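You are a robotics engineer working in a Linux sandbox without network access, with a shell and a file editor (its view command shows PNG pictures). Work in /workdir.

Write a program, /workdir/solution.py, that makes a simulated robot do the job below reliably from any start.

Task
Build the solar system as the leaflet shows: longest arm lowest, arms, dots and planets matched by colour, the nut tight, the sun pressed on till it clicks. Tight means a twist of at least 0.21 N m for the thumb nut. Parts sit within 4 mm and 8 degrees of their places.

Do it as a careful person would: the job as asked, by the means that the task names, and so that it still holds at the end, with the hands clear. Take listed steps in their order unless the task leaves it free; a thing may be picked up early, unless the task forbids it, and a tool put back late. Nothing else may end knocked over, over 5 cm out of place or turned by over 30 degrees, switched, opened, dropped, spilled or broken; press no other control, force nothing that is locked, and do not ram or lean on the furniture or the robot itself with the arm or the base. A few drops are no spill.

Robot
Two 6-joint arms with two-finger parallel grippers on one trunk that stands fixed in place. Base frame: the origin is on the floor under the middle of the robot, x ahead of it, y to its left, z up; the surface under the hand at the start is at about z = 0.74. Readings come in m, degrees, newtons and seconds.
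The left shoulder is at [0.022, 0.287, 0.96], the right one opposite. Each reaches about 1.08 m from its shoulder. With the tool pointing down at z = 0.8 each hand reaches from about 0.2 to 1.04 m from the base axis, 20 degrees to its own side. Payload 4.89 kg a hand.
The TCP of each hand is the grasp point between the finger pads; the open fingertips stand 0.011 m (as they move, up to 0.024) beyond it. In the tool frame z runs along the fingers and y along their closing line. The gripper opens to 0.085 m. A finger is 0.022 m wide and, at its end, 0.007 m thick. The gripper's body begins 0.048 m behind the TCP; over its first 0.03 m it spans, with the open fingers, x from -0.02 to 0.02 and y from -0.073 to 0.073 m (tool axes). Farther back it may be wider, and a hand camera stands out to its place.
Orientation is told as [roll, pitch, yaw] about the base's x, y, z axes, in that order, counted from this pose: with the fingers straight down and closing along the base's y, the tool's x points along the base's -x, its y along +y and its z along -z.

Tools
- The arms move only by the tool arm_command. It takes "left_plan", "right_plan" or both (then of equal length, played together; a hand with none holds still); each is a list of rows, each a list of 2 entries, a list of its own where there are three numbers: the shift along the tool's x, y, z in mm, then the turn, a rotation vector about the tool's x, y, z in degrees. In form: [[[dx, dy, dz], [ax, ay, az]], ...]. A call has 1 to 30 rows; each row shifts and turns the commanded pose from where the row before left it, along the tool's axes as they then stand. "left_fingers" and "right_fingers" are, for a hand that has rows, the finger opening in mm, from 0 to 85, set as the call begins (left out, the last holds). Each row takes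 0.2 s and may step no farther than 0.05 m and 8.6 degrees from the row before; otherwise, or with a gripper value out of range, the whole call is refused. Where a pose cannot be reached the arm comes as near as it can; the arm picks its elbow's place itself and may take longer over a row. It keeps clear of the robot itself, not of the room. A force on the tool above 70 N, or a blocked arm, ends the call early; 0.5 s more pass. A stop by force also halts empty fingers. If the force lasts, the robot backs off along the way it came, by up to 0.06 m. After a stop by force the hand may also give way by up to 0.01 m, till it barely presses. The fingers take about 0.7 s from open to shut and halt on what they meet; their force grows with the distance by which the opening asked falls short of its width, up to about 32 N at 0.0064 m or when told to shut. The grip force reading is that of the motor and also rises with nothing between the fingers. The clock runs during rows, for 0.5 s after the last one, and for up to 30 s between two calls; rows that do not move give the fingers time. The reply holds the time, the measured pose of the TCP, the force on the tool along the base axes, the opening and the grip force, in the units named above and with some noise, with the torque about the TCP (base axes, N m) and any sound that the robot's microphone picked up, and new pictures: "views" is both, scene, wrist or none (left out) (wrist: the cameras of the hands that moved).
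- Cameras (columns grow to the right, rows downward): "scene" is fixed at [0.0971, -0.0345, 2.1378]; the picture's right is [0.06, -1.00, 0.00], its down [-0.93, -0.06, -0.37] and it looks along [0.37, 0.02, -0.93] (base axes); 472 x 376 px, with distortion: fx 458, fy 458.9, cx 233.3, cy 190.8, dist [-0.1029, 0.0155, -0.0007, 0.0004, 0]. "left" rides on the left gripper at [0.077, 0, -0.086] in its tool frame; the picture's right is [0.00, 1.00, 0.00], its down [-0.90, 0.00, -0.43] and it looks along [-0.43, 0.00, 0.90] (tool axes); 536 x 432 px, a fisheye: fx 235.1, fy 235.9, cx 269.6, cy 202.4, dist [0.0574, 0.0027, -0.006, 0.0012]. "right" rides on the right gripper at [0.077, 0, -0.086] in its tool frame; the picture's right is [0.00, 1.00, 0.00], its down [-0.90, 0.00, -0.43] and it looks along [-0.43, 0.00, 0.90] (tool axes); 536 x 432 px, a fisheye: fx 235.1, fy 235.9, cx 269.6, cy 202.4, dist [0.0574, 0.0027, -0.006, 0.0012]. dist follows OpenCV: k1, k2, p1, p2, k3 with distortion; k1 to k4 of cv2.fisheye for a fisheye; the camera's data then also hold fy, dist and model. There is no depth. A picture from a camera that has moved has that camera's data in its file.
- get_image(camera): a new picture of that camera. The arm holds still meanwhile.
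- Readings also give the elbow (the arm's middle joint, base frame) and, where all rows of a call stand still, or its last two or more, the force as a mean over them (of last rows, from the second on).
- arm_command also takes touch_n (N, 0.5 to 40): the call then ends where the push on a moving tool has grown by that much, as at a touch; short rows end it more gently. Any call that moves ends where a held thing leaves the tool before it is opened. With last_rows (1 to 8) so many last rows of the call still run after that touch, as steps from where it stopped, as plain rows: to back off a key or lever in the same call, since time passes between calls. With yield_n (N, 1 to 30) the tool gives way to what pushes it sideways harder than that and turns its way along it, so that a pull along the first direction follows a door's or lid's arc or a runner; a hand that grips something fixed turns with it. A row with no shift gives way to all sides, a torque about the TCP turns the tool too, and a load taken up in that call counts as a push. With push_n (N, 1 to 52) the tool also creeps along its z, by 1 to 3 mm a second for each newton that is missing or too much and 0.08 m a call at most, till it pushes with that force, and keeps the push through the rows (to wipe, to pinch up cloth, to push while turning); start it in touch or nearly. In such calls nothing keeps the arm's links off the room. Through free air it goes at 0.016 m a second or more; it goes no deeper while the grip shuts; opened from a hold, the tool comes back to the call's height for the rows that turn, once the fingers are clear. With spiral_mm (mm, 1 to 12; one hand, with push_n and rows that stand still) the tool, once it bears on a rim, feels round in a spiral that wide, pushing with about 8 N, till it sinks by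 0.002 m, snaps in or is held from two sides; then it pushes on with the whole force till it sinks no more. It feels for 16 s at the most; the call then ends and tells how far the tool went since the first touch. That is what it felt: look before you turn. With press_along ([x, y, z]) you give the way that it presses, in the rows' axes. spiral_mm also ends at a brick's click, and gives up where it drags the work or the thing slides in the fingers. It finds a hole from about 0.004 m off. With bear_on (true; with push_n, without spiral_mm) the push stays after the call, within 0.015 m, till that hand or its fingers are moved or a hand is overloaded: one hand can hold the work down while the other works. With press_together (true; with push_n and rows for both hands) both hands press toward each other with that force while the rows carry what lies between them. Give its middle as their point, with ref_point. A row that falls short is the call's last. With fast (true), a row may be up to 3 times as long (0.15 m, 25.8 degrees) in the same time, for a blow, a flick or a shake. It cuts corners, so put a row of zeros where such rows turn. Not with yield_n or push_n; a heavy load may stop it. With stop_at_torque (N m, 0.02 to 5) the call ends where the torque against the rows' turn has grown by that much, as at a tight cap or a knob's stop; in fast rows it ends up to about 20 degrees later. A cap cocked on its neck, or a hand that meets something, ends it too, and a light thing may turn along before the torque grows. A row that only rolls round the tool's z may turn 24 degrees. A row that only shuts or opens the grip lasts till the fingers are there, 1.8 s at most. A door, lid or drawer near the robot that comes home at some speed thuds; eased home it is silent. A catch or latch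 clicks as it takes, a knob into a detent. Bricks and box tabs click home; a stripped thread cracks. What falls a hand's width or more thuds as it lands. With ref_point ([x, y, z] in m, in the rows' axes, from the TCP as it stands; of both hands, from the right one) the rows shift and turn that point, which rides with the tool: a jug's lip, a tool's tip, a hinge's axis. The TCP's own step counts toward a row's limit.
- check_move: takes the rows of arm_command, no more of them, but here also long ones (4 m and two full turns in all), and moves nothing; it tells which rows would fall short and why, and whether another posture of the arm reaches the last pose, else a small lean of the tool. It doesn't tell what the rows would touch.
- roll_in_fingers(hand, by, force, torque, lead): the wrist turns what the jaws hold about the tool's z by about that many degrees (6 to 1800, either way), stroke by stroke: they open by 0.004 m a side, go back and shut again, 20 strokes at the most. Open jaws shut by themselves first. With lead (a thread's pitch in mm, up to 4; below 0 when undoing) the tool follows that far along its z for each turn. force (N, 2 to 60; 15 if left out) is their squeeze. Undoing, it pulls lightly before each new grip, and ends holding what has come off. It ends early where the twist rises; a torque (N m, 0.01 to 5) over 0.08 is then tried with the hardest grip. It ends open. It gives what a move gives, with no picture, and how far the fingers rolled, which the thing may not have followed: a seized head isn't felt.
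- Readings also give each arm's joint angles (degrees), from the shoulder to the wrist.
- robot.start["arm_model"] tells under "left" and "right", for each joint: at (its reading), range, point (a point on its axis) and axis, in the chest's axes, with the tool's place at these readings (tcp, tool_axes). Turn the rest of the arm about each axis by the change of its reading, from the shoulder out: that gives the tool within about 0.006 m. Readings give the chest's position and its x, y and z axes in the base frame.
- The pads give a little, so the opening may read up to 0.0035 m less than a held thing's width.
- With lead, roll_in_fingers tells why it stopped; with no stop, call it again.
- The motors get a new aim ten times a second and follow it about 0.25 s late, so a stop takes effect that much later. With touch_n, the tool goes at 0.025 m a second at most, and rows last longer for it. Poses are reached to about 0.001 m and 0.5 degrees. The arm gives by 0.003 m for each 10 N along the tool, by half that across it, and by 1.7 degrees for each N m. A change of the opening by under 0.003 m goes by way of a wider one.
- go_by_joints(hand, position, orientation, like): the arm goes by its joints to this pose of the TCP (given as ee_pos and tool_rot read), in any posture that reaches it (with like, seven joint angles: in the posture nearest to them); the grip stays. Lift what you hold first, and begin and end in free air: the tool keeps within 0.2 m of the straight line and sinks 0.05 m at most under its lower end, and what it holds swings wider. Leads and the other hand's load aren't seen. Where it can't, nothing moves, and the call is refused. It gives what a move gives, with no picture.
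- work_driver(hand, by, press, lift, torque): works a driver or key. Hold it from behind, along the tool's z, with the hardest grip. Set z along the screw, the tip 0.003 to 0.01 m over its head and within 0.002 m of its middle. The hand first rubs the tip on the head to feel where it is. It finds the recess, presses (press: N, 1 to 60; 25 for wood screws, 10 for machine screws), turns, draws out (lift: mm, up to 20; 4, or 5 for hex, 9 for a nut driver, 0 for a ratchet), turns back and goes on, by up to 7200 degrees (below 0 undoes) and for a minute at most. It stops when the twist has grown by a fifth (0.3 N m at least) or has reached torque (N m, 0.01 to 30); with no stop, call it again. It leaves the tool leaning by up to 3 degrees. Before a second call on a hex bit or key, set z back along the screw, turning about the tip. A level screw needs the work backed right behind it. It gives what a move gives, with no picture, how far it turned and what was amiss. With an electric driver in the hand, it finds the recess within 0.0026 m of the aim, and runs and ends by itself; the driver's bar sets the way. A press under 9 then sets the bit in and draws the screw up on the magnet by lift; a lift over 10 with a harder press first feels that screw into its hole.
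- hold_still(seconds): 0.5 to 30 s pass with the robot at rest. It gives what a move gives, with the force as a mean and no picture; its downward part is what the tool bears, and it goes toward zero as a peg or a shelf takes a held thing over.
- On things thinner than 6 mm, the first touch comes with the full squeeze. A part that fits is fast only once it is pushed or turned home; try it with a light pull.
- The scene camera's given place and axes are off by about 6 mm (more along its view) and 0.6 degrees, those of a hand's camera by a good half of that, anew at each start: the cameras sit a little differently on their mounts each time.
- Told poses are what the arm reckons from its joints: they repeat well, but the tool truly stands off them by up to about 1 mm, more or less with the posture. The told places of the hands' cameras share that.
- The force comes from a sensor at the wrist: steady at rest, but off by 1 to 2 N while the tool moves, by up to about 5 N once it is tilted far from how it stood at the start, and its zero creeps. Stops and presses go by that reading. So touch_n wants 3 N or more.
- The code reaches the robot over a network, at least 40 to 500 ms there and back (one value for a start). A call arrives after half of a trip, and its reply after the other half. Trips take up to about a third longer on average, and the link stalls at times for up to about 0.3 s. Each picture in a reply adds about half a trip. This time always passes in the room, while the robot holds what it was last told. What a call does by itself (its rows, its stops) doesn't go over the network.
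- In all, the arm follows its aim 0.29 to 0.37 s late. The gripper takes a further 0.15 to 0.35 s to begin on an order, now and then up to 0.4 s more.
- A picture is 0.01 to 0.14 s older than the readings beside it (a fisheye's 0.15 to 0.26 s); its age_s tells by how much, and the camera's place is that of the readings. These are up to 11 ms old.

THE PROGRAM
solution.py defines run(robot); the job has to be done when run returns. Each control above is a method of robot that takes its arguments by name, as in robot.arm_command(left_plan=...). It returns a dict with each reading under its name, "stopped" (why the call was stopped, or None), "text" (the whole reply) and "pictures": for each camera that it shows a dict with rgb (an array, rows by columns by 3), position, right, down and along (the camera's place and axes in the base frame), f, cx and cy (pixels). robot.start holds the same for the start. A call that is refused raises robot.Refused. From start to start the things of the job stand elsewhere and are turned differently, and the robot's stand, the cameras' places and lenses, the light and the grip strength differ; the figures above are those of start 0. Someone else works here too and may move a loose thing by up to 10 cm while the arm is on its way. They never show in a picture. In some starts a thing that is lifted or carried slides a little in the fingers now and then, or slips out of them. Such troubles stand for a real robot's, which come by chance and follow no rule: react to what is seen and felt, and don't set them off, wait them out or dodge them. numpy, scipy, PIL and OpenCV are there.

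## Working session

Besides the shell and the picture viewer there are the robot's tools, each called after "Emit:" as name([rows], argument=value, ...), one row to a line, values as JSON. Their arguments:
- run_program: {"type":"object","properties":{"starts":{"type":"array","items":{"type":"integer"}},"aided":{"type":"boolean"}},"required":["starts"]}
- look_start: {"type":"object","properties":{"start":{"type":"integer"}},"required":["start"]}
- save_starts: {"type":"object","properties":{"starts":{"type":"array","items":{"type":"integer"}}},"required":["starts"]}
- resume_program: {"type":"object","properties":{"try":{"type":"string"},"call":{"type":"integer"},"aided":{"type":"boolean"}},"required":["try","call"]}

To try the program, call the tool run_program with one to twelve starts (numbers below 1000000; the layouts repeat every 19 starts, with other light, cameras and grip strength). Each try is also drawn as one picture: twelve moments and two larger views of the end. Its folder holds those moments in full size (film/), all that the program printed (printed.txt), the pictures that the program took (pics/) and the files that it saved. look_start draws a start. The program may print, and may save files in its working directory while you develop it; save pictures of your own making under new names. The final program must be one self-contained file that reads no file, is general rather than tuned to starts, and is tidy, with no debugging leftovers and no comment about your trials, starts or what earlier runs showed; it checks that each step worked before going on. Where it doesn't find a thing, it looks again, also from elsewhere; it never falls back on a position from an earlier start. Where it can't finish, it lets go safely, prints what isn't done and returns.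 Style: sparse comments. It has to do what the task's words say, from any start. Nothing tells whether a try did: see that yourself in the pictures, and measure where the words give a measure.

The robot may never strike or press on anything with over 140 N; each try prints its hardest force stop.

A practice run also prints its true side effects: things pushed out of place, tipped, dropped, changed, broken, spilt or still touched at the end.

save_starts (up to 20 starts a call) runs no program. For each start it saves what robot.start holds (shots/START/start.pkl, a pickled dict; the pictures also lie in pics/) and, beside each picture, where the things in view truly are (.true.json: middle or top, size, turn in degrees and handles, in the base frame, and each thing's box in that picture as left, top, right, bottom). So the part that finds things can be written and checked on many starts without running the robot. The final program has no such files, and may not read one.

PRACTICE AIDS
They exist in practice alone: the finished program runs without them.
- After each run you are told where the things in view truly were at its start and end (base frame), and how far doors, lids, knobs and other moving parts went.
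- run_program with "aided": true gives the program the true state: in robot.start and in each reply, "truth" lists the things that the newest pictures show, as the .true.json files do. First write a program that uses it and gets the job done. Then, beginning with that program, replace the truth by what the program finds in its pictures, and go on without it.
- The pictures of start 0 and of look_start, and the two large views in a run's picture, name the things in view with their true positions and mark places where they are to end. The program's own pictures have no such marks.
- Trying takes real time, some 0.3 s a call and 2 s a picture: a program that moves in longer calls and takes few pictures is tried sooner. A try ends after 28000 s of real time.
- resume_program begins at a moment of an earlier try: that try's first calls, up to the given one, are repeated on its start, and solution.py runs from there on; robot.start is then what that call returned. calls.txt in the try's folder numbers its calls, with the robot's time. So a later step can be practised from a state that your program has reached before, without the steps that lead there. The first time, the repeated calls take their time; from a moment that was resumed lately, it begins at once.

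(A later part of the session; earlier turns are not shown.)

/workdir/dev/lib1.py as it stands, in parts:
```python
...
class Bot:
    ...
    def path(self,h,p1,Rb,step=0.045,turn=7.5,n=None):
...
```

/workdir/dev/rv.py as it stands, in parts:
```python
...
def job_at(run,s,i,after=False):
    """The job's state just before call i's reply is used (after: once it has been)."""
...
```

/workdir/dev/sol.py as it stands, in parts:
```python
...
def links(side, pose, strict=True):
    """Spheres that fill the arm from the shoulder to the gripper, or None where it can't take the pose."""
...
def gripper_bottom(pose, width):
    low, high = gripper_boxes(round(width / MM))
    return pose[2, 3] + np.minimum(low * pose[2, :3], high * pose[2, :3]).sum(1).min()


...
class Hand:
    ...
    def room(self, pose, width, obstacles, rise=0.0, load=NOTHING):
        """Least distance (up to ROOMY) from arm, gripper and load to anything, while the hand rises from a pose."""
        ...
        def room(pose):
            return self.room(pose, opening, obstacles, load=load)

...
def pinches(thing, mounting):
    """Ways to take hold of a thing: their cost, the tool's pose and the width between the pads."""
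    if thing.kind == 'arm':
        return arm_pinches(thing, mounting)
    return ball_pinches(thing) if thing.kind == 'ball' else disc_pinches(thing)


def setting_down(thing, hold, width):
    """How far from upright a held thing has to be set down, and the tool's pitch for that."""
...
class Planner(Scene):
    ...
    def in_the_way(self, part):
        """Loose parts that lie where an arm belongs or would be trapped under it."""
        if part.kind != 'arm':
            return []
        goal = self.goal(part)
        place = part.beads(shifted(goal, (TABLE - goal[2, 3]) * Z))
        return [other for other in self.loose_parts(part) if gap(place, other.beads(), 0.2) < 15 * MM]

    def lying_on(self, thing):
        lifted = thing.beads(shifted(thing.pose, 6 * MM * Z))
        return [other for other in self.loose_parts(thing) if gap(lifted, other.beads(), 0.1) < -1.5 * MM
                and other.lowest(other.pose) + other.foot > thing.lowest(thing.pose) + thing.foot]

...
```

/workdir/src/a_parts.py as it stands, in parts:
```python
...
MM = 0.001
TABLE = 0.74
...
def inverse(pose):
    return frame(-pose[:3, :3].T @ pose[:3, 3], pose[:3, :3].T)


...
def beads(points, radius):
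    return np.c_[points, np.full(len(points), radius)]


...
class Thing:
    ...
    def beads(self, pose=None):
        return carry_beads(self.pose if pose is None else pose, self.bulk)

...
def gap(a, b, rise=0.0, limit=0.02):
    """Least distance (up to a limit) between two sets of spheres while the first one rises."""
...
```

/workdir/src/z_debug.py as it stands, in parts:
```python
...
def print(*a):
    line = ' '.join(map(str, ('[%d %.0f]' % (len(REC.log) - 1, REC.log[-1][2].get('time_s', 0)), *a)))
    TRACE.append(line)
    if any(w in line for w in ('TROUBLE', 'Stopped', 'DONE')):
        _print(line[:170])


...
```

```bash
cd /workdir && cat src/f_planning.py
```

```text
# ---------------------------------------------------------------- choosing grips and places

CARRY_HEIGHT = TABLE + 0.2
STACK_TOP = BASE_TOP + len(ARMS) * HUB_HEIGHT
SUN_HEIGHT = 170.3 * MM
# How much wider than a thing the fingers are opened, and the cost of that choice.
OPENINGS = ((12 * MM, 0.0), (7 * MM, 0.3))

Grip = collections.namedtuple('Grip', 'cost hand pose width opening way_out')


def cheapest(grips, surcharge):
    """The grip whose cost is least once its surcharge is added, or None if all are impossible."""
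    best = None
    for grip in sorted((grip for grip in grips if grip.cost < math.inf), key=lambda grip: grip.cost):
        if best and grip.cost >= best.cost:
            break
        cost = grip.cost + surcharge(grip)
        if cost < (best.cost if best else math.inf):
            best = grip._replace(cost=cost)
    return best


def crowding(room):
    return 3 * (1 - room / ROOMY) ** 2 if room > 3 * MM else math.inf


def strain(hand, pose, steady):
    """The cost of a tool pose. A hand that is steady over its work would rather not turn."""
    reach = pose[:3, 3] - shoulder(hand.side)
    stretch = ramp(np.linalg.norm(reach - 0.242 * pose[:3, 2]), 0.7, 0.85)
    failed = sum(distance < 0.03 and turned < 22 for distance, turned in (apart(pose, bad) for bad in hand.bad_poses))
    return ((angle(pose[:3, 2], -Z) / 70) ** 2 + max(0.0, -pose[2, 0]) + reach @ reach + 0.4 * stretch ** 2 + failed
            + 0.2 * (spin_of(hand.side, pose) / 160) ** 4 + steady * min(0.5, apart(hand.pose, pose)[1] / 30))


def pinch(point, rotation, width, drop=None, depth=None):
    """The tool pose that has a point between its pads: so deep, or with their lowest corner so far below it."""
    dx, _, dz = -rotation[2]
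    margin = 11 * MM
    if depth is None:
        margin = min(margin, drop / (abs(dx) + min(abs(dx), dz) + 1e-9))
        depth = (drop - margin * abs(dx)) / max(dz, 0.1)
    return frame(point - rotation @ (math.copysign(11 * MM - margin, dx), 0, fingertip(width) - depth), rotation)


def arm_pinches(arm, mounting):
    hub, rotation = carry(arm.pose, arm.waist), arm.pose[:3, :3]
    if arm.axis[2] > 0.7:
        for yaw, offset, pitch in itertools.product((0, 180), range(-40, 41, 10), (-37, -25, 0, 25, 35, 45, 55, 65)):
            if abs(offset) <= 25 + 15 * ramp(abs(pitch), 15, 35):
                yield (offset / 80) ** 2, pinch(hub, rotation @ pointing(yaw + offset, pitch), arm.girth, 4 * MM), arm.girth
    if not mounting:
        riser = carry(arm.pose, arm.seat - 17 * MM * Z)
        for yaw, pitch in itertools.product(range(0, 360, 15), (-75, -60, -45, 45, 60, 75, 90)):
            axes = rotation @ pointing(bearing(rotation[2]) * (arm.axis[2] < 0.99) + yaw, pitch)
            if axes[2, 2] < -0.3:
                cost = 1.0 - 0.5 * abs(axes[:, 1] @ rotation[:, 0])
                yield cost, pinch(riser, axes, 9 * MM, min(8 * MM, riser[2] - TABLE - MM)), 9 * MM


def ball_pinches(ball):
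    point, width = carry(ball.pose, ball.waist), ball.girth
    for yaw, pitch in itertools.product(range(0, 360, 15), (-35, -20, 0, 20, 35, 50, 65)):
        rotation = pointing(bearing(ball.axis) + yaw, pitch)
        askew = 3 * abs(rotation[:, 1] @ ball.axis) if ball.bodies else 0.0
        yield askew, pinch(point, rotation, width, min(ball.foot - 2 * MM, 10 * MM)), width
        yield askew + 0.4, pinch(point, rotation, width, depth=3.5 * MM), width
        if pitch:
            yield askew + 0.6, pinch(point, rotation, width, 4 * MM), width


def disc_pinches(disc):
    point, width = carry(disc.pose, disc.waist), disc.girth
    tilt = angle(disc.axis, Z)
    level = turn(Z, bearing(disc.axis)) @ turn(Y, tilt)
    pitches = (0, 25, 45) if tilt < 40 else range(-180, 180, 20)
    for yaw, pitch, (cost, drop) in itertools.product(range(0, 360, 10), pitches, ((0.0, 6 * MM), (0.3, 3.5 * MM))):
        rotation = level @ pointing(yaw, pitch)
        if rotation[2, 2] < -0.4:
            yield cost, pinch(point, rotation, width, min(drop, point[2] - TABLE - 0.5 * MM)), width


def pinches(thing, mounting):
    """Ways to take hold of a thing: their cost, the tool's pose and the width between the pads."""
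    if thing.kind == 'arm':
        return arm_pinches(thing, mounting)
    return ball_pinches(thing) if thing.kind == 'ball' else disc_pinches(thing)


def setting_down(thing, hold, width):
    """How far from upright a held thing has to be set down, and the tool's pitch for that."""
    axis = hold[:3, 2]
    ideal = math.degrees(math.atan2(axis[0], -axis[2]))
    for pitch in sorted([np.clip(ideal, -45, 65), *range(-30, 61, 10)], key=lambda p: -axis @ pointing(0, p)[2]):
        tool = frame((0, 0, 0), pointing(0, pitch))
        if gripper_bottom(tool, width) > thing.lowest(tool @ hold) - MM:
            return angle(tool[:3, :3] @ axis, Z), pitch
    return angle(axis, -Z), 0


class Planner(Scene):
    """Where each part belongs, and by which grip it gets there."""

    def __init__(self, robot):
        super().__init__(robot)
        planets = [name for name in BALLS if name != 'sun']
        self.parts = [self.things[name] for name in [c + ' arm' for c in ARMS] + ['nut', *planets, 'ring', 'sun']]
        self.reserved = NOTHING

    def support(self, part):
        if part.kind == 'ring':
            return self.things['saturn']
        if part.kind == 'ball' and part.name != 'sun':
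            return self.things[BALLS[part.name][0] + ' arm']
        return self.base

    def goal(self, part):
        """A part's pose in the finished model."""
        support = self.support(part)
        pose = support.pose if support.mounted or support is self.base else self.goal(support)
        if part.kind == 'arm':
            height = BASE_TOP + self.parts.index(part) * HUB_HEIGHT
            return pose @ frame(height * Z, turn(Z, DOTS[part.colour]))
        if support.kind == 'arm':
            return frame(carry(pose, support.seat) + part.foot * Z)
        return frame(pose[:3, 3] + {'nut': STACK_TOP + part.foot, 'ring': 0.0, 'sun': SUN_HEIGHT}[part.name] * Z)

    def find(self, views, thorough=True):
        """A part that got loose over the model may have caught on its post or pin, so it is looked for there first."""
        for part in self.parts:
            support = self.support(part)
            if part.pose is None and part.tumbled and (support.mounted or support is self.base):
                leans = {'arm': (0, 20), 'ring': (0, 20, -20)}.get(part.kind, (0,))
                tries = [(self.goal(part) @ frame(height * Z, turn(Y, lean)), 0.3)
                         for height in span(0, self.entry(part), 0.008) for lean in leans]
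                pose, merit = likeliest(part, tries, views, self.beads(support), len(tries))
                print('on model?', part.name, round(merit, 2), pose is not None and (pose - self.goal(part))[:3, 3] / MM)  #DBG
                if merit > 0.55:
                    part.pose = pose
        super().find(views, thorough)

    def entry(self, part):
        """How far above its goal a part first meets its support."""
        if self.support(part) is self.base:
            return TABLE + POST_TOP - self.goal(part)[2, 3] + part.foot
        return self.support(part).radius + part.foot if part.kind == 'ring' else PIN_LENGTH

    def placing(self, hand, thing, hold, width, goals, obstacles, steady=False):
        """The best way to let go of a thing at one of the goals (cost and pose)."""
        grips = []
        for cost, goal in goals:
            pose = goal @ inverse(hold)
            cost += strain(hand, pose, steady)
            grips += [Grip(cost + price, hand, pose, width, width + extra, Z) for extra, price in OPENINGS]

        def surcharge(grip):
            goal = grip.pose @ hold
            rise = max(0.06, CARRY_HEIGHT - goal[2, 3])
            return crowding(hand.room(grip.pose, grip.opening, np.vstack([obstacles, thing.beads(goal)]), rise))

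        return cheapest(grips, surcharge)

    def mounting(self, hand, part, hold, width, obstacles, steady=False):
        if abs(hold[1, 2]) > 0.35 or width < 15 * MM:
            return None
        goal = self.goal(part)
        goals = [(8 * hold[1, 2] ** 2, goal @ spun(yaw)) for yaw in range(0, 360, 15 if part.kind in ROUND else 360)]
        return self.placing(hand, part, hold, width, goals, obstacles, steady)

    def plan(self, thing, mounting, hands=None, steady=False, ignored=()):
        """The best grip for a thing that is to be mounted, or else put aside."""
        obstacles, model = self.beads(thing, *ignored), self.beads(thing, *self.lying())
        everything = np.vstack([obstacles, thing.beads()])
        rise = max(0.06, CARRY_HEIGHT - thing.position[2])
        touching = min(MM, gap(thing.beads(), model)) - 2 * MM
        grips = []
        for cost, pose, width in pinches(thing, mounting):
            hold = inverse(pose) @ thing.pose
            if mounting:
                cost += (angle(hold[:3, 2], -Z) / 70) ** 2 if hold[2, 2] < 0 else math.inf
            elif thing.axis[2] < 0.95:
                cost += setting_down(thing, hold, width)[0] / (10 if thing.kind == 'arm' else 25)
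            ways = [(Z, 0.0)] + [(-pose[:3, 2], 1.0)] * bool(pose[2, 2] > -0.98 and not self.on_post(thing))
            for hand in hands or self.hands:
                effort = strain(hand, pose, steady)
                grips += [Grip(cost + effort + price + toll, hand, pose, width, width + extra, way)
                          for extra, price in OPENINGS for way, toll in ways]

        def surcharge(grip):
            room, length = ROOMY, 0.0 if grip.way_out is Z else APPROACH
            for step in span(0, length, 0.011):
                shift, lift = step * grip.way_out, rise * (step == length)
                pose = shifted(grip.pose, shift)
                room = min(room, grip.hand.room(pose, grip.opening, everything, lift))
                if crowding(room) == math.inf or gap(thing.beads(shifted(thing.pose, shift)), model, lift) < touching:
                    return math.inf
                room = min(room, gripper_gap(pose, grip.width, obstacles, lift))
            cost = crowding(room)
            if mounting and cost < math.inf:
                place = self.mounting(grip.hand, thing, inverse(grip.pose) @ thing.pose, grip.width, obstacles)
                cost += place.cost - (angle(place.pose[:3, 2], -Z) / 70) ** 2 if place else math.inf
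            return cost

        return cheapest(grips, surcharge)

    def on_post(self, part):
        return np.linalg.norm((part.position - self.base.position)[:2]) < 8 * MM

    def in_place(self, part, pose):
        distance, turned = apart(pose, self.goal(part))
        if part.kind in ROUND:
            turned = min(angle(pose[:3, 2], Z), angle(pose[:3, 2], -Z)) * bool(part.bodies or part.rims)
        return distance < 3.5 * MM and turned < 8

    def loose_parts(self, *without):
        return [part for part in self.lying() if part in self.parts and part not in without]

    def in_the_way(self, part):
        """Loose parts that lie where an arm belongs or would be trapped under it."""
        if part.kind != 'arm':
            return []
        goal = self.goal(part)
        place = part.beads(shifted(goal, (TABLE - goal[2, 3]) * Z))
        return [other for other in self.loose_parts(part) if gap(place, other.beads(), 0.2) < 15 * MM]

    def lying_on(self, thing):
        lifted = thing.beads(shifted(thing.pose, 6 * MM * Z))
        return [other for other in self.loose_parts(thing) if gap(lifted, other.beads(), 0.1) < -1.5 * MM
                and other.lowest(other.pose) + other.foot > thing.lowest(thing.pose) + thing.foot]

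    def next_grip(self, part):
        """What to take next so that a part can be mounted: the thing, whether it is for mounting, and the grip."""
        hindrances = self.lying_on(part) or self.in_the_way(part)
        if not hindrances:
            grip = self.plan(part, True)
            if grip:
                return part, True, grip
            others = sorted(self.loose_parts(part), key=lambda other: gap(part.beads(), other.beads(), limit=0.2))
            ideal = self.plan(part, True, ignored=others)
            if ideal:
                place = self.mounting(ideal.hand, part, inverse(ideal.pose) @ part.pose, ideal.width,
                                      self.beads(part, *others))
                self.reserved = np.vstack([carry_beads(grip.pose, gripper_beads(50)) for grip in (ideal, place)])
                hindrances = [other for other in others if any(
                    grip.hand.room(grip.pose, grip.opening, other.beads(), 0.18) < 4 * MM for grip in (ideal, place))]
            else:
                self.reserved = beads(part.beads()[::4, :3], 0.08)
            hindrances += [part] + others[:4]
        for hindrance in hindrances:
            for thing in self.lying_on(hindrance) + [hindrance]:
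                grip = self.plan(thing, False)
                if grip:
                    return thing, False, grip
        raise Trouble('no way to take hold of ' + part.name)

    def free_places(self, hand):
        """Poses on the table for the thing in a hand, with their costs: the freer and the handier the better."""
        thing = hand.held
        taken = [self.beads(), self.reserved] + [arm.beads(self.goal(arm)) for arm in self.parts[:len(ARMS)]]
        free = np.ones(CELLS, np.uint8)
        for x, y, _, radius in (np.vstack(taken) - np.r_[CORNER, 0, 0]) / CELL:
            cv2.circle(free, (round(y), round(x)), round(radius), 0, -1)
        room = cv2.distanceTransform(free, cv2.DIST_L2, 5) * CELL
        spots = grid(*(span(low, high, 0.02) for low, high in zip(*self.area)), [0])
        tilt, pitch = setting_down(thing, hand.hold, hand.width)
        found = []
        for yaw in range(0, 360, 30):
            rest = frame((0, 0, 0), pointing(yaw, pitch) @ hand.hold[:3, :3])
            if thing.kind != 'ball' and tilt < 25:
                rest = aligned(rest, Z)
            bottom = min(thing.lowest(rest), gripper_bottom(rest @ inverse(hand.hold), hand.width) - MM)
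            bulk = thing.beads(rest)[::3]
            points = spots[:, None, :2] + bulk[:, :2]
            cells = np.clip(((points - CORNER) / CELL).astype(int), 0, np.array(CELLS) - 1)
            clear = (room[cells[..., 0], cells[..., 1]] - bulk[:, 3]).min(1)
            inside = (np.minimum(points - self.area[0], self.area[1] - points).min(2) - bulk[:, 3]).min(1)
            costs = (5 * ramp(clear, 0.11, 0.0) ** 2 + ramp(inside, 0.06, 0.0)
                     + 4 * ((spots[:, :2] - (0.62, 0.1 * SIDES[hand.side])) ** 2).sum(1))
            usable = np.nonzero((clear > 12 * MM) & (inside > 0))[0]
            found += [(costs[k], shifted(rest, spots[k] + (TABLE - bottom) * Z))
                      for k in usable[np.argsort(costs[usable])[:60:2]]]
        return found
```

```bash
cd /workdir && cat src/g_job.py src/z_debug.py tmp/x_drop.py dev/build.py
```

```text
# ---------------------------------------------------------------- the job

NUT_TORQUE = 0.3
THREAD_PITCH = 1.25
THREAD_START = 12 * MM
# A part is aimed below its seat, and has to be stopped close to it.
OVERSHOOT, SEAT_PLAY = 4.5 * MM, 3 * MM
MOST_STEPS = 40


class Job(Planner):
    """The steps of the job. Each of them checks its own result and raises Trouble if it is amiss."""

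    def sight(self, thing, views):
        """Whether a thing that is about to be taken is still at its place; if not, it is looked for nearby."""
        before = thing.pose
        if not self.confirm(thing, views[-1:]) or apart(before, thing.pose)[0] > 0.012:
            print('moved', thing.name, thing.share, apart(before, thing.pose))  #DBG
            thing.pose = None
            self.find(views[-1:], thorough=False)
            return False
        thing.pose = before
        self.confirm(thing, views)
        self.follow_neighbours(views[-2:], thing.position, thing)
        if thing.kind == 'ball':
            hole = find_hole(thing, thing.position, views[-1])
            print('hole from above', hole, round(find_hole.darkness, 2))  #DBG
            if hole is not None:
                thing.pose = aligned(thing.pose, -hole)
        return True

    def pick(self, thing, mounting, grip):
        """Takes a thing up, unless a close look shows that the plan has to be made anew."""
        hand = grip.hand
        self.park(self.other(hand))
        spin = spin_of(hand.side, grip.pose)
        aside = self.viewpoint(hand, thing.beads()[:, :3].mean(0), spin - math.copysign(70, spin), 0.28)
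        views = self.look_from(hand, [aside])
        for attempt in range(5):
            if views and not self.sight(thing, views):
                return
            grip = self.plan(thing, mounting, [hand], steady=attempt > 0)
            if not grip:
                return
            outside = shifted(grip.pose, APPROACH * grip.way_out)
            distance, turned = apart(hand.pose, outside)
            if distance < 0.012 and turned < 8:
                break
            self.go(hand, outside, grip.opening)
            views.append(hand.look())
        else:
            raise Trouble('%s does not keep its place in the pictures' % thing.name)
        print('pick', thing.name, hand.side, 'mount' if mounting else 'aside', 'cost %.1f tilt %.0f share %.2f' % (grip.cost, angle(grip.pose[:3, 2], -Z) * np.sign(grip.pose[2, 0]), thing.share), 'SLANT' * (grip.way_out is not Z))  #DBG
        hand.way_out = grip.way_out
        hand.move(shifted(grip.pose, 0.045 * grip.way_out), grip.opening)
        if hand.lower(grip.pose, 5, 3 * MM) > 2 * MM:
            raise Trouble('the fingers met something above ' + thing.name)
        hand.grip(0)
        if not -(10 if thing.name == 'saturn' else 4) * MM < hand.width - grip.width < 2.5 * MM:
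            raise Trouble('the fingers shut to %.0f mm on %s' % (hand.width / MM, thing.name))
        hand.take(thing)
        hand.withdraw()
        if self.on_post(thing):
            hand.move(hand.raised(hand.pose, CARRY_HEIGHT))
        self.follow_hold(hand, hand.look())

    def follow_hold(self, hand, view):
        """Finds how the held thing sits in the fingers: it can slide and turn only between the flat pads."""
        thing, closing = hand.held, view.tool[:3, 1]
        pinched = carry(hand.hold, thing.waist) if hand.width > 0.6 * thing.girth else 15 * MM * Z
        start, pivot = view.tool @ shifted(hand.hold, -pinched[1] * Y), carry(view.tool, pinched)
        sight = unit(pivot - view.eye)

        def about(axis):
            return np.r_[cross(np.radians(axis), start[:3, 3] - pivot) / MM, axis]

        across, centring, depth = (np.r_[v, 0, 0, 0] for v in (0.7 * cross(sight, closing), 0.35 * closing, sight))
        spin, droop = about(0.5 * start[:3, 2] * (thing.kind == 'arm')), about(5 * closing * (thing.name in ('saturn', 'ring')))
        pose, share = fit(thing, start, [view], np.array([across, centring, spin]), rough=True)
        slid, slid_share = fit(thing, start, [view], np.array([4 * across, centring, 5 * spin, droop, depth]), rough=True)
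        print(' hold', thing.name, '%.2f/%.2f' % (share, slid_share), *[(f(p) @ view.tool[:3, :3]) for p in (pose, slid) for f in (lambda p: (p - start)[:3, 3] / MM, lambda p: rotvec(p[:3, :3] @ start[:3, :3].T))][:4 if slid_share > share + 0.17 else 2], 'SLID' * bool(slid_share > share + 0.17))  #DBG
        # One picture says little about depth and lean, so they are changed only on clear evidence.
        if slid_share > share + 0.17:
            pose, share, hand.inspected = slid, slid_share, False
        if share < 0.35:
            raise Trouble('%s is not seen in the fingers' % thing.name)
        hand.hold = inverse(view.tool) @ pose

    def inspect(self, hand):
        """Shows a held ball to the other hand's camera, from more and more sides, to find its hole."""
        ball, other, sign = hand.held, self.other(hand), SIDES[hand.side]
        place = np.array([0.52, 0.0, 1.03])
        rotations = [pointing(yaw * sign, pitch) for yaw, pitch in (
            (70, 80), (105, 25), (35, 25), (35, -25), (105, -25), (-75, -25), (-145, -25), (-145, 25), (-75, 25))]
        rotations.sort(key=lambda rotation: rotation @ hand.hold[:3, 2] @ heading(60 * sign) < 0.72)
        for rotation in rotations:
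            self.go(hand, frame(place - rotation @ hand.hold[:3, 3], rotation))
            self.go(other, looking_at(place, pointing(60 * sign, -70), 0.19), 0.085)
            view = other.look()
            ball.axis_known = False
            pose, share = locate(ball, hand.pose @ hand.hold, [view], carry_beads(hand.pose, finger_beads(hand.width)), 1.5)
            hole = find_hole(ball, pose[:3, 3], view)
            print(' inspect %.2f dark %.2f' % (share, find_hole.darkness), (pose - hand.pose @ hand.hold)[:3, 3] / MM, None if hole is None else hole @ hand.pose[:3, :3])  #DBG
            if hole is not None:
                break
        else:
            hole = hand.pose[:3, 1]
        axis = -hole @ hand.pose[:3, :3]
        if angle(axis, hand.hold[:3, 2]) > 9:
            hand.hold = aligned(hand.hold, axis)
        ball.axis_known, ball.tumbled, hand.inspected = True, False, True
        self.park(other)

    def put_aside(self, hand):
        thing = hand.held
        self.park(self.other(hand))
        for attempt in range(3):
            place = self.placing(hand, thing, hand.hold, hand.width, self.free_places(hand), self.beads(), attempt > 0)
            if not place:
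                raise Trouble('no free place for ' + thing.name)
            above = shifted(place.pose, 0.09 * Z)
            moved = apart(hand.pose, above)[0]
            self.go(hand, above)
            if attempt and moved < 0.05:
                break
            view = hand.look()
            with contextlib.suppress(Trouble):
                self.follow_hold(hand, view)
            self.follow_neighbours([view], place.pose[:3, 3])
        print('aside', thing.name, place.pose[:3, 3], 'cost %.1f tilt %.0f' % (place.cost, angle((place.pose @ hand.hold)[:3, 2], Z)))  #DBG
        hand.lower(shifted(place.pose, 0.015 * Z), 4)
        hand.lower(shifted(place.pose, -0.5 * MM * Z), 4, 2 * MM)
        hand.release(place.opening)
        thing.pose, thing.tumbled = settled(thing, thing.pose), thing.tumbled or thing.axis[2] < 0.95
        hand.rise(0.06)

    def follow_support(self, part, views):
        """Brings the base up to date, and the arm or planet that is to carry a part."""
        if views[-1].shows(dot_places(self.base.pose)).sum() > 4:
            if self.follow_base(views[-1:]) > 3 * MM:
                del views[:-1]
            self.follow_base(views)
        if self.support(part) is not self.base:
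            self.seated(self.support(part), views, 0.55)

    def line_up(self, hand):
        """Brings the held part to just above its support, by sight. Returns how to place it, if that can be done."""
        part, views = hand.held, []
        self.park(self.other(hand))
        for clearance in (0.05, 0.016, 0.016, 0.016, 0.016):
            place = self.mounting(hand, part, hand.hold, hand.width, self.beads(), bool(views))
            if not place:
                return None
            above = shifted(place.pose, (self.entry(part) + clearance) * Z)
            distance, turned = apart(hand.pose, above)
            if len(views) > 1 and distance < 3 * MM and turned < 4:
                hand.move(shifted(place.pose, (self.entry(part) + 5 * MM) * Z))
                return place
            self.go(hand, above)
            views.append(hand.look())
            self.follow_hold(hand, views[-1])
            self.follow_support(part, views)
        raise Trouble('%s cannot be lined up' % part.name)

    def slide_arm_down(self, hand, pose):
        entry = self.entry(hand.held)
        if hand.lower(shifted(pose, (entry - 0.016) * Z), 4, 1.5 * MM) > 8 * MM:
            return False
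        for twist in (0, 0, 2.5, -5, 7.5, -10):
            if twist:
                hand.move(hand.pose @ hand.hold @ frame(2 * MM * Z, turn(Z, twist)) @ inverse(hand.hold))
            left = hand.slide(pose[2, 3] - OVERSHOOT, 12, 2 * MM, 3) - OVERSHOOT
            print(' down', twist, 'left %.1f' % (left / MM), hand.force, (hand.pose - pose)[:2, 3] / MM, rotvec(hand.pose[:3, :3] @ pose[:3, :3].T))  #DBG
            if left < SEAT_PLAY:
                return left > -SEAT_PLAY
        return False

    def lower_onto(self, hand, pose):
        """Lowers a planet onto its pin, or the ring onto Saturn, feeling round for the way in."""
        entry = self.entry(hand.held)
        for offset in [np.zeros(3), *circle(2.5 * MM, 0, count=5)][:6 if hand.failures else 1]:
            target = shifted(pose, offset - OVERSHOOT * Z)
            if offset.any():
                hand.rise(5 * MM)
                hand.move(shifted(pose, offset + (entry + 5 * MM) * Z))
            left = hand.lower(target, 3.5, MM) - OVERSHOOT
            print(' down', offset / MM, 'left %.1f' % (left / MM), hand.force)  #DBG
            for _ in range(2):
                if MM < left < entry - MM:
                    left = hand.slide(target[2, 3], 6, MM, 1.5) - OVERSHOOT
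            if left < SEAT_PLAY:
                return left > -SEAT_PLAY
        return False

    def lower_nut(self, hand, pose):
        """Lowers the nut over the plain end of the post until it meets the thread."""
        if hand.lower(pose, 4, 1.5 * MM) > THREAD_START:
            print(' nut left', (hand.pose - pose)[:3, 3] / MM, hand.force)  #DBG
            hand.play([hand.pose] * 8, push_n=8, spiral_mm=3)
        print(' nut left', (hand.pose - pose)[:3, 3] / MM, hand.force, hand.stopped)  #DBG
        return 2 * MM < (hand.pose - pose)[2, 3] < THREAD_START

    def press_sun_on(self, hand, pose):
        hand.heard = ''
        left = hand.lower(shifted(pose, 3 * MM * Z), 3.5, MM)
        print(' sun left %.1f' % (left / MM), hand.force, hand.heard)  #DBG
        for options in ({'push_n': 10}, {'push_n': 16, 'spiral_mm': 3}):
            if 'snap' not in hand.heard and (hand.inspected or left < 8 * MM):
                hand.play([hand.pose] * 8, **options)
                print(' push', (hand.pose - pose)[:3, 3] / MM, hand.force, hand.heard, hand.stopped)  #DBG
        return 'snap' in hand.heard

    def tighten(self, nut):
        """Screws down the nut that sits on the post, with the tool along the post."""
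        hold = inverse(pinch(nut.waist, pointing(0), nut.girth, 6 * MM))
        places = [self.mounting(hand, nut, hold, nut.girth, self.beads(nut), True) for hand in self.hands]
        place = cheapest(filter(None, places), lambda grip: 0.0)
        if not place:
            raise Trouble('no way to take hold of the nut')
        hand = place.hand
        self.park(self.other(hand))
        self.go(hand, shifted(place.pose, 0.07 * Z), place.opening)
        if self.follow_base([hand.look()]) > 2 * MM:
            return
        if hand.lower(shifted(place.pose, 6 * MM * Z), 5, 3 * MM) > 2 * MM:
            raise Trouble('the fingers met something above the nut')
        for _ in range(8):
            hand.roll(1800, NUT_TORQUE, THREAD_PITCH)
            print(' roll', hand.reply.get('fingers rolled'), hand.stopped, hand.heard, (hand.pose - place.pose)[:3, 3] / MM)  #DBG
            if hand.stopped:
                break
            if hand.pose[2, 3] < place.pose[2, 3] - MM:
                hand.rise(4 * MM)
        if 'torque asked for' not in hand.stopped:
            raise Trouble('the nut does not get tight')
        self.finish_with(hand, nut)

    def seated(self, part, views, least=0.4):
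        """Whether the pictures show a part at its place in the model; its pose is brought up to date."""
        goal = self.goal(part)
        freedom = loose(0.3, 0.5, 0.3, 2) if part.kind == 'arm' else loose(1, 1, 3 * bool(part.bodies or part.rims))
        pose, share = fit(part, goal, views, freedom, self.beads(part), rough=True)
        print(' seated', part.name, '%.2f' % share, (pose - goal)[:3, 3] / MM, rotvec(goal[:3, :3].T @ pose[:3, :3]))  #DBG
        if share < least or not self.in_place(part, pose):
            return False
        part.pose = pose
        return True

    def check_model(self, parts):
        """Looks at the model from all sides. Parts that are not seen at their places count as lost."""
        centre = self.base.position + 0.1 * Z
        hand = min(self.hands, key=lambda hand: np.linalg.norm(shoulder(hand.side) - centre))
        self.park(self.other(hand))
        views = self.look_from(hand, [self.viewpoint(hand, centre, spin, 0.3) for spin in (-135, -45, 45, 135)])
        self.follow_base(views)
        lost = [part for part in parts if not self.seated(part, views)]
        for part in lost:
            part.pose, part.mounted = None, False
        if lost:
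            raise Trouble('%s is not seen at its place' % lost[0].name)

    def finish_with(self, hand, part):
        part.pose, part.mounted = self.goal(part), True
        hand.rise(self.entry(part) + 0.05)
        if part.kind == 'nut' or not self.seated(part, [hand.look()]):
            self.check_model([part])

    def mount(self, hand):
        part = hand.held
        place = self.line_up(hand)
        if not place:
            return self.put_aside(hand)
        print('mount', part.name, 'cost %.1f tilt %.0f' % (place.cost, angle(place.pose[:3, 2], -Z) * np.sign(place.pose[2, 0])))  #DBG
        special = {'nut': self.lower_nut, 'sun': self.press_sun_on}
        if not special.get(part.name, self.slide_arm_down if part.kind == 'arm' else self.lower_onto)(hand, place.pose):
            raise Trouble('%s does not find its seat' % part.name)
        hand.release(place.opening)
        if part.kind == 'nut':
            hand.rise(0.06)
        else:
            self.finish_with(hand, part)

    def advance(self, part):
        """One step towards having a part mounted."""
        hand = next((hand for hand in self.hands if hand.held), None)
        if hand is None:
            if part.pose is None:
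                raise Trouble('%s is not in sight' % part.name)
            if part.kind == 'nut' and self.on_post(part) and (part.pose - self.goal(part))[2, 3] < THREAD_START:
                self.tighten(part)
            elif part.name != 'sun' and self.in_place(part, part.pose):
                part.mounted = True
            else:
                self.pick(*self.next_grip(part))
        elif hand.held is not part or hand.failures > 1 or self.in_the_way(part):
            self.put_aside(hand)
        elif part.kind == 'ball' and not hand.inspected and (hand.failures or part.tumbled or part.axis[2] < 0.98):
            self.inspect(hand)
        else:
            self.mount(hand)

    def recover(self):
        """Lifts the hands clear and, unless a second try with the part in the hand is due, looks at everything."""
        for hand in self.hands:
            hand.back_off(CARRY_HEIGHT + 0.04)
        if self.area and not any(hand.held and hand.failures < 2 for hand in self.hands):
            self.look_again()

    def build(self):
        steps, troubled = collections.Counter(), False
        while True:
            part = next((part for part in self.parts if not part.mounted), None)
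            steps[part] += 4 if troubled else 1
            if steps[part] > MOST_STEPS:
                raise Trouble('too many tries')
            try:
                if troubled:
                    troubled = False
                    self.recover()
                elif self.area is None:
                    self.first_look()
                elif part:
                    self.advance(part)
                else:
                    covered = [self.support(part) for part in self.parts] + [self.things['nut']]
                    return self.check_model([part for part in self.parts if part not in covered])
            except (Trouble, self.refused) as trouble:
                print('TROUBLE', trouble)  #DBG
                troubled = True

    def leave(self, hand):
        """Puts down what the hand still holds and takes it out of the way."""
        for step in (self.put_aside, self.set_down_here):
            with contextlib.suppress(Trouble, self.refused):
                hand.back_off(CARRY_HEIGHT + 0.04)
                if hand.held:
                    step(hand)
        with contextlib.suppress(Trouble, self.refused):
            self.park(hand)

    @staticmethod
    def set_down_here(hand):
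        hand.lower(shifted(hand.pose, (TABLE - hand.held.lowest(hand.pose @ hand.hold)) * Z), 4, 3 * MM)
        hand.release(hand.width + 8 * MM)
        hand.move(hand.raised(hand.pose, CARRY_HEIGHT + 0.04))


def run(robot):
    job = Job(robot)
    globals()['JOB'] = job  #DBG
    try:
        job.build()
        print('DONE')  #DBG
    except (Trouble, robot.Refused) as trouble:
        print('Stopped: %s. Not done: %s.' % (trouble, ', '.join(p.name for p in job.parts if not p.mounted)))
    for hand in sorted(job.hands, key=lambda hand: hand.held is None):
        job.leave(hand)
import pickle as _pickle, traceback as _tb
np.set_printoptions(suppress=True, precision=2, linewidth=170)


class _Recorder:
    def __init__(self, robot):
        self.robot, self.start, self.Refused = robot, robot.start, robot.Refused
        self.log = []
        self.note('start', {}, robot.start)

    def note(self, name, args, reply):
        r = {k: v for k, v in reply.items() if k != 'pictures'}
        r['pictures'] = {c: {k: v for k, v in p.items() if k != 'rgb'} for c, p in (reply.get('pictures') or {}).items()}
        job = globals().get('JOB')
        state = None
        if job:
            state = dict(poses={n: (None if t.pose is None else t.pose.copy(), t.mounted, t.axis_known) for n, t in job.things.items()},
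                         hands={h.side: (h.camera.mount, list(h.camera.casts), h.held and h.held.name, h.hold) for h in job.hands}, dots=None, area=job.area)
        self.log.append((name, args, r, state))

    def __getattr__(self, name):
        def call(**args):
            reply = getattr(self.robot, name)(**args)
            self.note(name, args, reply)
            return reply
        return call


_print = print
REC = None


TRACE = []


def print(*a):
    line = ' '.join(map(str, ('[%d %.0f]' % (len(REC.log) - 1, REC.log[-1][2].get('time_s', 0)), *a)))
    TRACE.append(line)
    if any(w in line for w in ('TROUBLE', 'Stopped', 'DONE')):
        _print(line[:170])


def _wrap(inner):
    def run(robot):
        global REC
        REC = _Recorder(robot)
        try:
            inner(REC)
        except Exception:
            _print(_tb.format_exc()[-1500:])
        open('trace.txt', 'w').write('\n'.join(TRACE) + '\n')
        _pickle.dump(REC.log, open('log.pkl', 'wb'))
    return run


if 'run' in globals():
    run = _wrap(run)
MOST_STEPS = 24
_rng = np.random.default_rng()
_take, _play, _build = Hand.take, Hand.play, Job.build
_seen = set()
DROP_P = {'arm': 0.3, 'ball': 0.4, 'nut': 0.5, 'ring': 0.6}


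def _take2(self, thing):
    _take(self, thing)
    self.drop_in = int(_rng.choice([1, 2, 3, 3, 3, 4, 5, 6, 7, 8])) if thing.name not in _seen and _rng.random() < DROP_P[thing.kind] else -1
    _seen.add(thing.name)


def _play2(self, poses, width=None, **options):
    if self.held:
        self.drop_in -= 1
        if self.drop_in == 0:
            k = int(_rng.integers(len(poses)))
            _play(self, poses[:k], width, **options)
            print('TROUBLE (made) dropping', self.held.name, self.pose[:3, 3])
            held, self.held = self.held, None
            _play(self, (poses[k:] + poses[-1:] * 3)[:4] if 'touch_n' not in options else [self.pose] * 3, self.width + 8 * MM)
            self.held = held
            _play(self, [self.pose] * 2, 0)
            print('TROUBLE (made) still held', self.width)
            return _play(self, [self.pose], None, **options) if 'views' in options else None
    _play(self, poses, width, **options)


def _build2(self):
    for _ in range(4):
        try:
            return _build(self)
        except Trouble as trouble:
            self.first_look = lambda: None
            part = next((p for p in self.parts if not p.mounted), None)
            print('TROUBLE SKIP', part and part.name, trouble)
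            if part is None:
                raise
            gone = [part] + [p for p in self.parts if self.support(p) is part]
            gone += [p for p in self.parts if self.support(p) in gone or (part.kind in ('arm', 'nut') and p.name in ('nut', 'sun'))]
            self.parts = [p for p in self.parts if p not in gone]
            for hand in self.hands:
                self.leave(hand)


Hand.take, Hand.play, Job.build = _take2, _play2, _build2
import glob,sys
parts=[open(f).read().rstrip()+'\n' for f in sorted(glob.glob('/workdir/src/[a-y]_*.py'))]
src='\n\n'.join(parts)
open('/workdir/dev/sol.py','w').write(src)
if 'final' in sys.argv:
    open('/workdir/solution.py','w').write('\n'.join(l for l in src.split('\n') if not l.rstrip().endswith('#DBG')))
elif 'dev' in sys.argv:
    open('/workdir/solution.py','w').write(src+'\n\n'+open('/workdir/src/z_debug.py').read()+''.join('\n\n'+open(a).read() for a in sys.argv[2:]))
```

```bash
cd /workdir && cat tmp/t5.py; cat dev/rv.py; cat dev/ed.py; cat tmp/dry.py; ls runs tmp | head -120
```

```text
import sys,glob; sys.path.insert(0,'dev')
from rv import *
j=job_at(11,18,236); w=j.things['white arm']; print(w.pose, j.area)
for t in j.things.values():
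    if t.pose is not None and t is not w and gap(w.beads(),t.beads(),limit=0.15)<0.15: print(t.name,t.position,gap(w.beads(),t.beads(),limit=0.15))
print(j.lying_on(w),j.in_the_way(w))
for c,p,wd in pinches(w,False):
    print(c,p[:3,3],p[:3,2],p[:3,0],setting_down(w,inverse(p)@w.pose,wd),gripper_bottom(p,wd),gripper_bottom(p,wd+.012),[(links(h.side,p) is not None,round(spin_of(h.side,p)),h.room(p,wd+.012,j.beads(),0.2)) for h in j.hands])
V=[view_at(j,i) for i in looks(11,18,207,234)]
sheet([show(j,v,2,200,w.position) for v in best_views(V,w.position,3)],3)
"""Replay helper: state and views at a call of a run."""
import sys; sys.path.insert(0,'/workdir/dev')
from vt import *
import sol
class R: pass
_logs={}
def getlog(run,s):
    if (run,s) not in _logs: _logs[run,s]=load(run,s)
    return _logs[run,s]
def job_at(run,s,i,after=False):
    """The job's state just before call i's reply is used (after: once it has been)."""
    log=getlog(run,s); r=R(); r.start=log[i][2]; r.Refused=Exception; j=Job(r); st=log[min(i+after,len(log)-1)][3]
    for n,(p,m,a) in st['poses'].items():
        t=j.things[n]; t.pose,t.mounted,t.axis_known=p,m,a
    for h in j.hands:
        h.camera.mount,h.camera.casts,held,h.hold=st['hands'][h.side][:4]; h.held=held and j.things[held]
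    if st['dots']: j.base.pose=j.base.pose@spun(45*st['dots']['purple'])
    j.area=st.get('area'); j.run=run,s
    return j
def view_at(j,i):
    run,s=j.run; log=getlog(run,s); v=views_of(run,s,log,{h.side:h.camera for h in j.hands},[i])[0]
    _,_,held,hold=log[i][3]['hands'][v.side][:4]
    if held: v.held=j.things[held]; v.load=v.held.beads(v.tool@hold)
    v.hand=[h for h in j.hands if h.side==v.side][0]
    return v
def looks(run,s,a=1,b=10**6):
    return [i for i,e in enumerate(getlog(run,s)) if e[2]['pictures'] and a<=i<=b]
def show(j,v,sc=1.5,size=280,at=None,only=None):
    items=[(t,t.pose) for t in j.things.values() if t.pose is not None and t not in [h.held for h in j.hands]]
    items+=[(h.held,(v.tool if h is v.hand else h.pose)@h.hold) for h in j.hands if h.held]
    c=v.project(at) if at is not None else np.array([268,216.]); x0,y0=(c-size/2).astype(int)
    im=cv2.warpAffine(v.rgb[...,::-1],np.array([[sc,0,-x0*sc],[0,sc,-y0*sc]],float),(int(size*sc),)*2,flags=cv2.INTER_CUBIC)
    for t,pose in items:
        if only is not None and t.name not in only: continue
        P,n=edge_points(t,pose,v,j.beads(t))
        for u in v.project(P): cv2.circle(im,tuple(np.round((u-[x0,y0])*sc).astype(int)),0,(0,255,0),1)
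    im=im[::-1,::-1].copy(); cv2.putText(im,'%s:%d'%(j.run[1],v.i),(3,12),0,0.4,(255,255,0),1)
    return im
if __name__=='__main__':
    run,cols,sc,size=int(sys.argv[1]),int(sys.argv[2]),float(sys.argv[3]),int(sys.argv[4]); ims=[]
    for a in sys.argv[5:]:
        s,i,*n=a.split(':'); s=int(s); i=looks(run,s,1,int(i))[-1]; j=job_at(run,s,i,True); v=view_at(j,i); at=None
        if n:
            t=j.things[n[0].replace('_',' ')]; h=[h for h in j.hands if h.held is t]
            p=h[0].pose@h[0].hold if h else t.pose if t.pose is not None else job_at(run,s,i).things[t.name].pose
            at=p[:3,3]
        ims.append(show(j,v,sc,size,at,[] if len(n)>1 else None))
    sheet(ims,cols)
def sub(f,a,b,n=1):
    import glob
    p=glob.glob('/workdir/src/%s_*.py'%f)[0]; s=open(p).read()
    assert s.count(a)>=1,(f,a)
    assert n==0 or s.count(a)==n,(f,a,s.count(a))
    open(p,'w').write(s.replace(a,b))
def between(f,a,b,new):
    import glob
    p=glob.glob('/workdir/src/%s_*.py'%f)[0]; s=open(p).read()
    i=s.index(a); k=s.index(b,i+1) if b else len(s)
    open(p,'w').write(s[:i]+new+s[k:])
import sys; sys.path.insert(0,'/workdir/dev'); sys.path.insert(0,'/workdir/tmp')
from fake import *
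import sol
L=pickle.load(open('/workdir/tmp/L.pkl','rb'))
OUT=[]
def pr(*a):
    s=' '.join(map(str,a))
    if not s.startswith(' '): OUT.append(s.replace(' arm','').replace('cost ','').replace('tilt ','').replace(' share 1.00','').replace('mount ','').replace('right','R').replace('left','L'))
sol.print=pr
class Dry(Job):
    def first_look(s):
        P,s.dots=L[s.k]
        for n,p in P.items(): s.things[n].pose=p.copy(); s.things[n].share=1
        sp=s.beads(s.things['leaflet'])[:,:2]; s.area=sp.min(0),sp.max(0)
        rnd=np.random.default_rng(s.k)
        s.true={n:unit(rnd.standard_normal(3)) for n in rnd.choice(list(BALLS),NT,replace=False)}
    def look_again(s): pass
    def sight(s,t,v): s.target=t; return True
    def follow_hold(s,h,v): pass
    def follow_support(s,*a): pass
    def follow_neighbours(s,*a): pass
    def seated(s,*a): return True
    def check_model(s,*a): return []
    def lower_nut(s,h,p): h.lower(p,4); return True
    press_sun_on=slide_arm_down=lower_nut
    def lower_onto(s,h,p): h.lower(p,4); return h.held.name not in s.true
    def follow_base(s,v): return 0
    def pick(s,t,m,g):
        g.hand.want=g.width; Job.pick(s,t,m,g)
    def inspect(s,h):
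        b=h.held
        if b.name in s.true:
            a=s.true.pop(b.name); h.hold=h.hold@frame((0,0,0),swing(Z,b.pose[:3,:3].T@a)); pr('(tilted %.0f)'%angle(a,Z))
        def fh(ball,c,v):
            d=-(h.pose@h.hold)[:3,2]; e=carry(s.other(h).pose,CAMERA[:3,3])
            return d if angle(d,e-c)<55 else None
        fh.darkness=0; sol.find_hole=fh
        Job.inspect(s,h)
sol.locate=lambda t,p,*a:(p,1)
Hand.look=lambda h:(h.play([h.pose]),setattr(h.robot,'pics',h.robot.pics+1))
def grip(h,w): h.play([h.pose]*2,w or h.want)
Hand.grip=grip; Hand.roll=lambda h,*a:setattr(h,"stopped","torque asked for")
NT=int(sys.argv[1])
for k in map(int,sys.argv[2:]):
    f=Fake(k); f.pics=0; j=Dry(f); j.k=k; t0=time.time(); OUT.clear()
    try: j.build()
    except Trouble as t: pr('FAILED',t)
    print(k,'sim %.0f cpu %.0f calls %d pics %d'%(f.t,time.time()-t0,f.calls,f.pics),'; '.join(o for o in OUT if os.environ.get('V') or any(w in o for w in ('TROUBLE','FAILED','aside','tilted'))))
runs:
002_start1
003_start0
004_start0
005_start0
006_start0
006_start13
006_start3
006_start7
008_start0
008_start19
008_start38
008_start57
009_start1
009_start10
009_start11
009_start2
009_start4
009_start5
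009_start6
009_start7
009_start8
009_start9
010_start0
010_start1
010_start12
010_start15
011_start13
011_start14
011_start16
011_start18
011_start2
011_start3
011_start4
011_start7
012_start100
012_start101
012_start103
012_start104
012_start105
012_start106
012_start95
012_start96

tmp:
D.pkl
L.pkl
a.png
b.png
dry.py
e1.py
e2.py
e3.py
e4.py
fake.py
leaf.py
left0.png
left1.png
left2.png
left3.png
m.py
m2.py
map.py
mos.py
o1
o2
rect.py
right0.png
right1.png
right2.png
right3.png
scene0.png
scene1.png
scene2.png
scene3.png
t1.py
t2.py
t3.py
t4.py
t5.py
t6.py
t7.py
t8.py
t9.py
tri.py
x_drop.py
x_survey.py
```

```bash
cd /workdir && python3 dev/build.py && cat > tmp/t5.py <<'EOF'
import sys,glob; sys.path.insert(0,'dev')
from rv import *
for run,s,i,n in ((11,18,236,'white arm'),(12,100,236,'blue arm')):
    j=job_at(run,s,i); w=j.things[n]; print(w.pose, j.area)
    if w.pose is None: continue
    for t in j.things.values():
        if t.pose is not None and t is not w and gap(w.beads(),t.beads(),limit=0.15)<0.1: print(t.name,t.position,gap(w.beads(),t.beads(),limit=0.15))
    print(j.lying_on(w),j.in_the_way(w))
    rows=[]
    for c,p,wd in pinches(w,False):
        sd=setting_down(w,inverse(p)@w.pose,wd)
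        rows.append((c+sd[0]/10,np.round(p[:3,2],2),np.round(p[:3,1],2),round(sd[0]),round(sd[1]),round((gripper_bottom(p,wd)-TABLE)/MM,1),round((gripper_bottom(p,wd+.012)-TABLE)/MM,1),[(links(h.side,p) is not None,round(h.room(p,wd+.012,j.beads(),0.2)/MM,1)) for h in j.hands]))
    for r in sorted(rows,key=lambda r:r[0])[:14]: print(*r)
EOF
python3 tmp/t5.py
```

```text
[[ 0.51  0.05 -0.86  0.42]
 [-0.85 -0.11 -0.52 -0.19]
 [-0.12  0.99 -0.01  0.76]
 [ 0.    0.    0.    1.  ]] (array([ 0.36, -0.46]), array([0.78, 0.45]))
grey arm [ 0.37 -0.37  0.74] 0.05919561552089435
sun [ 0.37 -0.09  0.76] 0.06538171290011144
mars [ 0.52 -0.17  0.75] 0.08121722918433882
nut [ 0.52 -0.27  0.75] 0.05632851157278298
[] []
0.5037469561157301 [ 0.61  0.37 -0.7 ] [ 0.52 -0.86 -0.  ] 0 -45 1.0 1.1 [(True, np.float64(-3.2)), (False, -1000.0)]
0.5037469564339676 [ 0.61  0.37 -0.7 ] [-0.52  0.86  0.  ] 0 45 1.0 1.1 [(True, np.float64(-3.2)), (False, -1000.0)]
0.5037469564339676 [ 0.44  0.26 -0.86] [-0.52  0.86  0.  ] 0 60 1.0 1.2 [(True, np.float64(9.2)), (False, -1000.0)]
0.5048676456949829 [ 0.52  0.53 -0.67] [-0.5   0.83  0.26] 0 45 -2.0 -3.4 [(True, -1000.0), (False, -1000.0)]
0.5048676456949829 [ 0.32  0.46 -0.83] [-0.5   0.83  0.26] 0 60 -2.0 -3.4 [(True, -1000.0), (False, -1000.0)]
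0.5048676460128101 [ 0.52  0.53 -0.67] [ 0.5  -0.83 -0.26] 0 -45 -2.0 -3.4 [(True, -1000.0), (False, -1000.0)]
0.5364458723159858 [ 0.71  0.21 -0.67] [ 0.49 -0.83  0.26] 0 -45 -2.0 -3.4 [(True, -1000.0), (False, -1000.0)]
0.5364458723165747 [ 0.71  0.21 -0.67] [-0.49  0.83 -0.26] 0 45 -2.0 -3.4 [(True, -1000.0), (False, -1000.0)]
0.5364458723165747 [ 0.55  0.07 -0.83] [-0.49  0.83 -0.26] 0 60 -2.0 -3.4 [(True, -1000.0), (False, -1000.0)]
0.5397315679103046 [ 0.43  0.67 -0.6 ] [ 0.45 -0.74 -0.5 ] 0 -45 -4.7 -7.6 [(False, -1000.0), (False, -1000.0)]
0.5397315679109184 [ 0.43  0.67 -0.6 ] [-0.45  0.74  0.5 ] 0 45 -4.7 -7.6 [(False, -1000.0), (False, -1000.0)]
0.5397315679109184 [ 0.21  0.63 -0.74] [-0.45  0.74  0.5 ] 0 60 -4.7 -7.6 [(False, -1000.0), (False, -1000.0)]
0.6007360171949482 [ 0.8   0.07 -0.6 ] [-0.44  0.75 -0.5 ] 0 45 -4.7 -7.6 [(True, -1000.0), (False, -1000.0)]
0.6007360175120484 [ 0.8   0.07 -0.6 ] [ 0.44 -0.75  0.5 ] 0 -45 -4.7 -7.6 [(True, -1000.0), (False, -1000.0)]
None (array([ 0.51, -0.35]), array([0.92, 0.54]))
```

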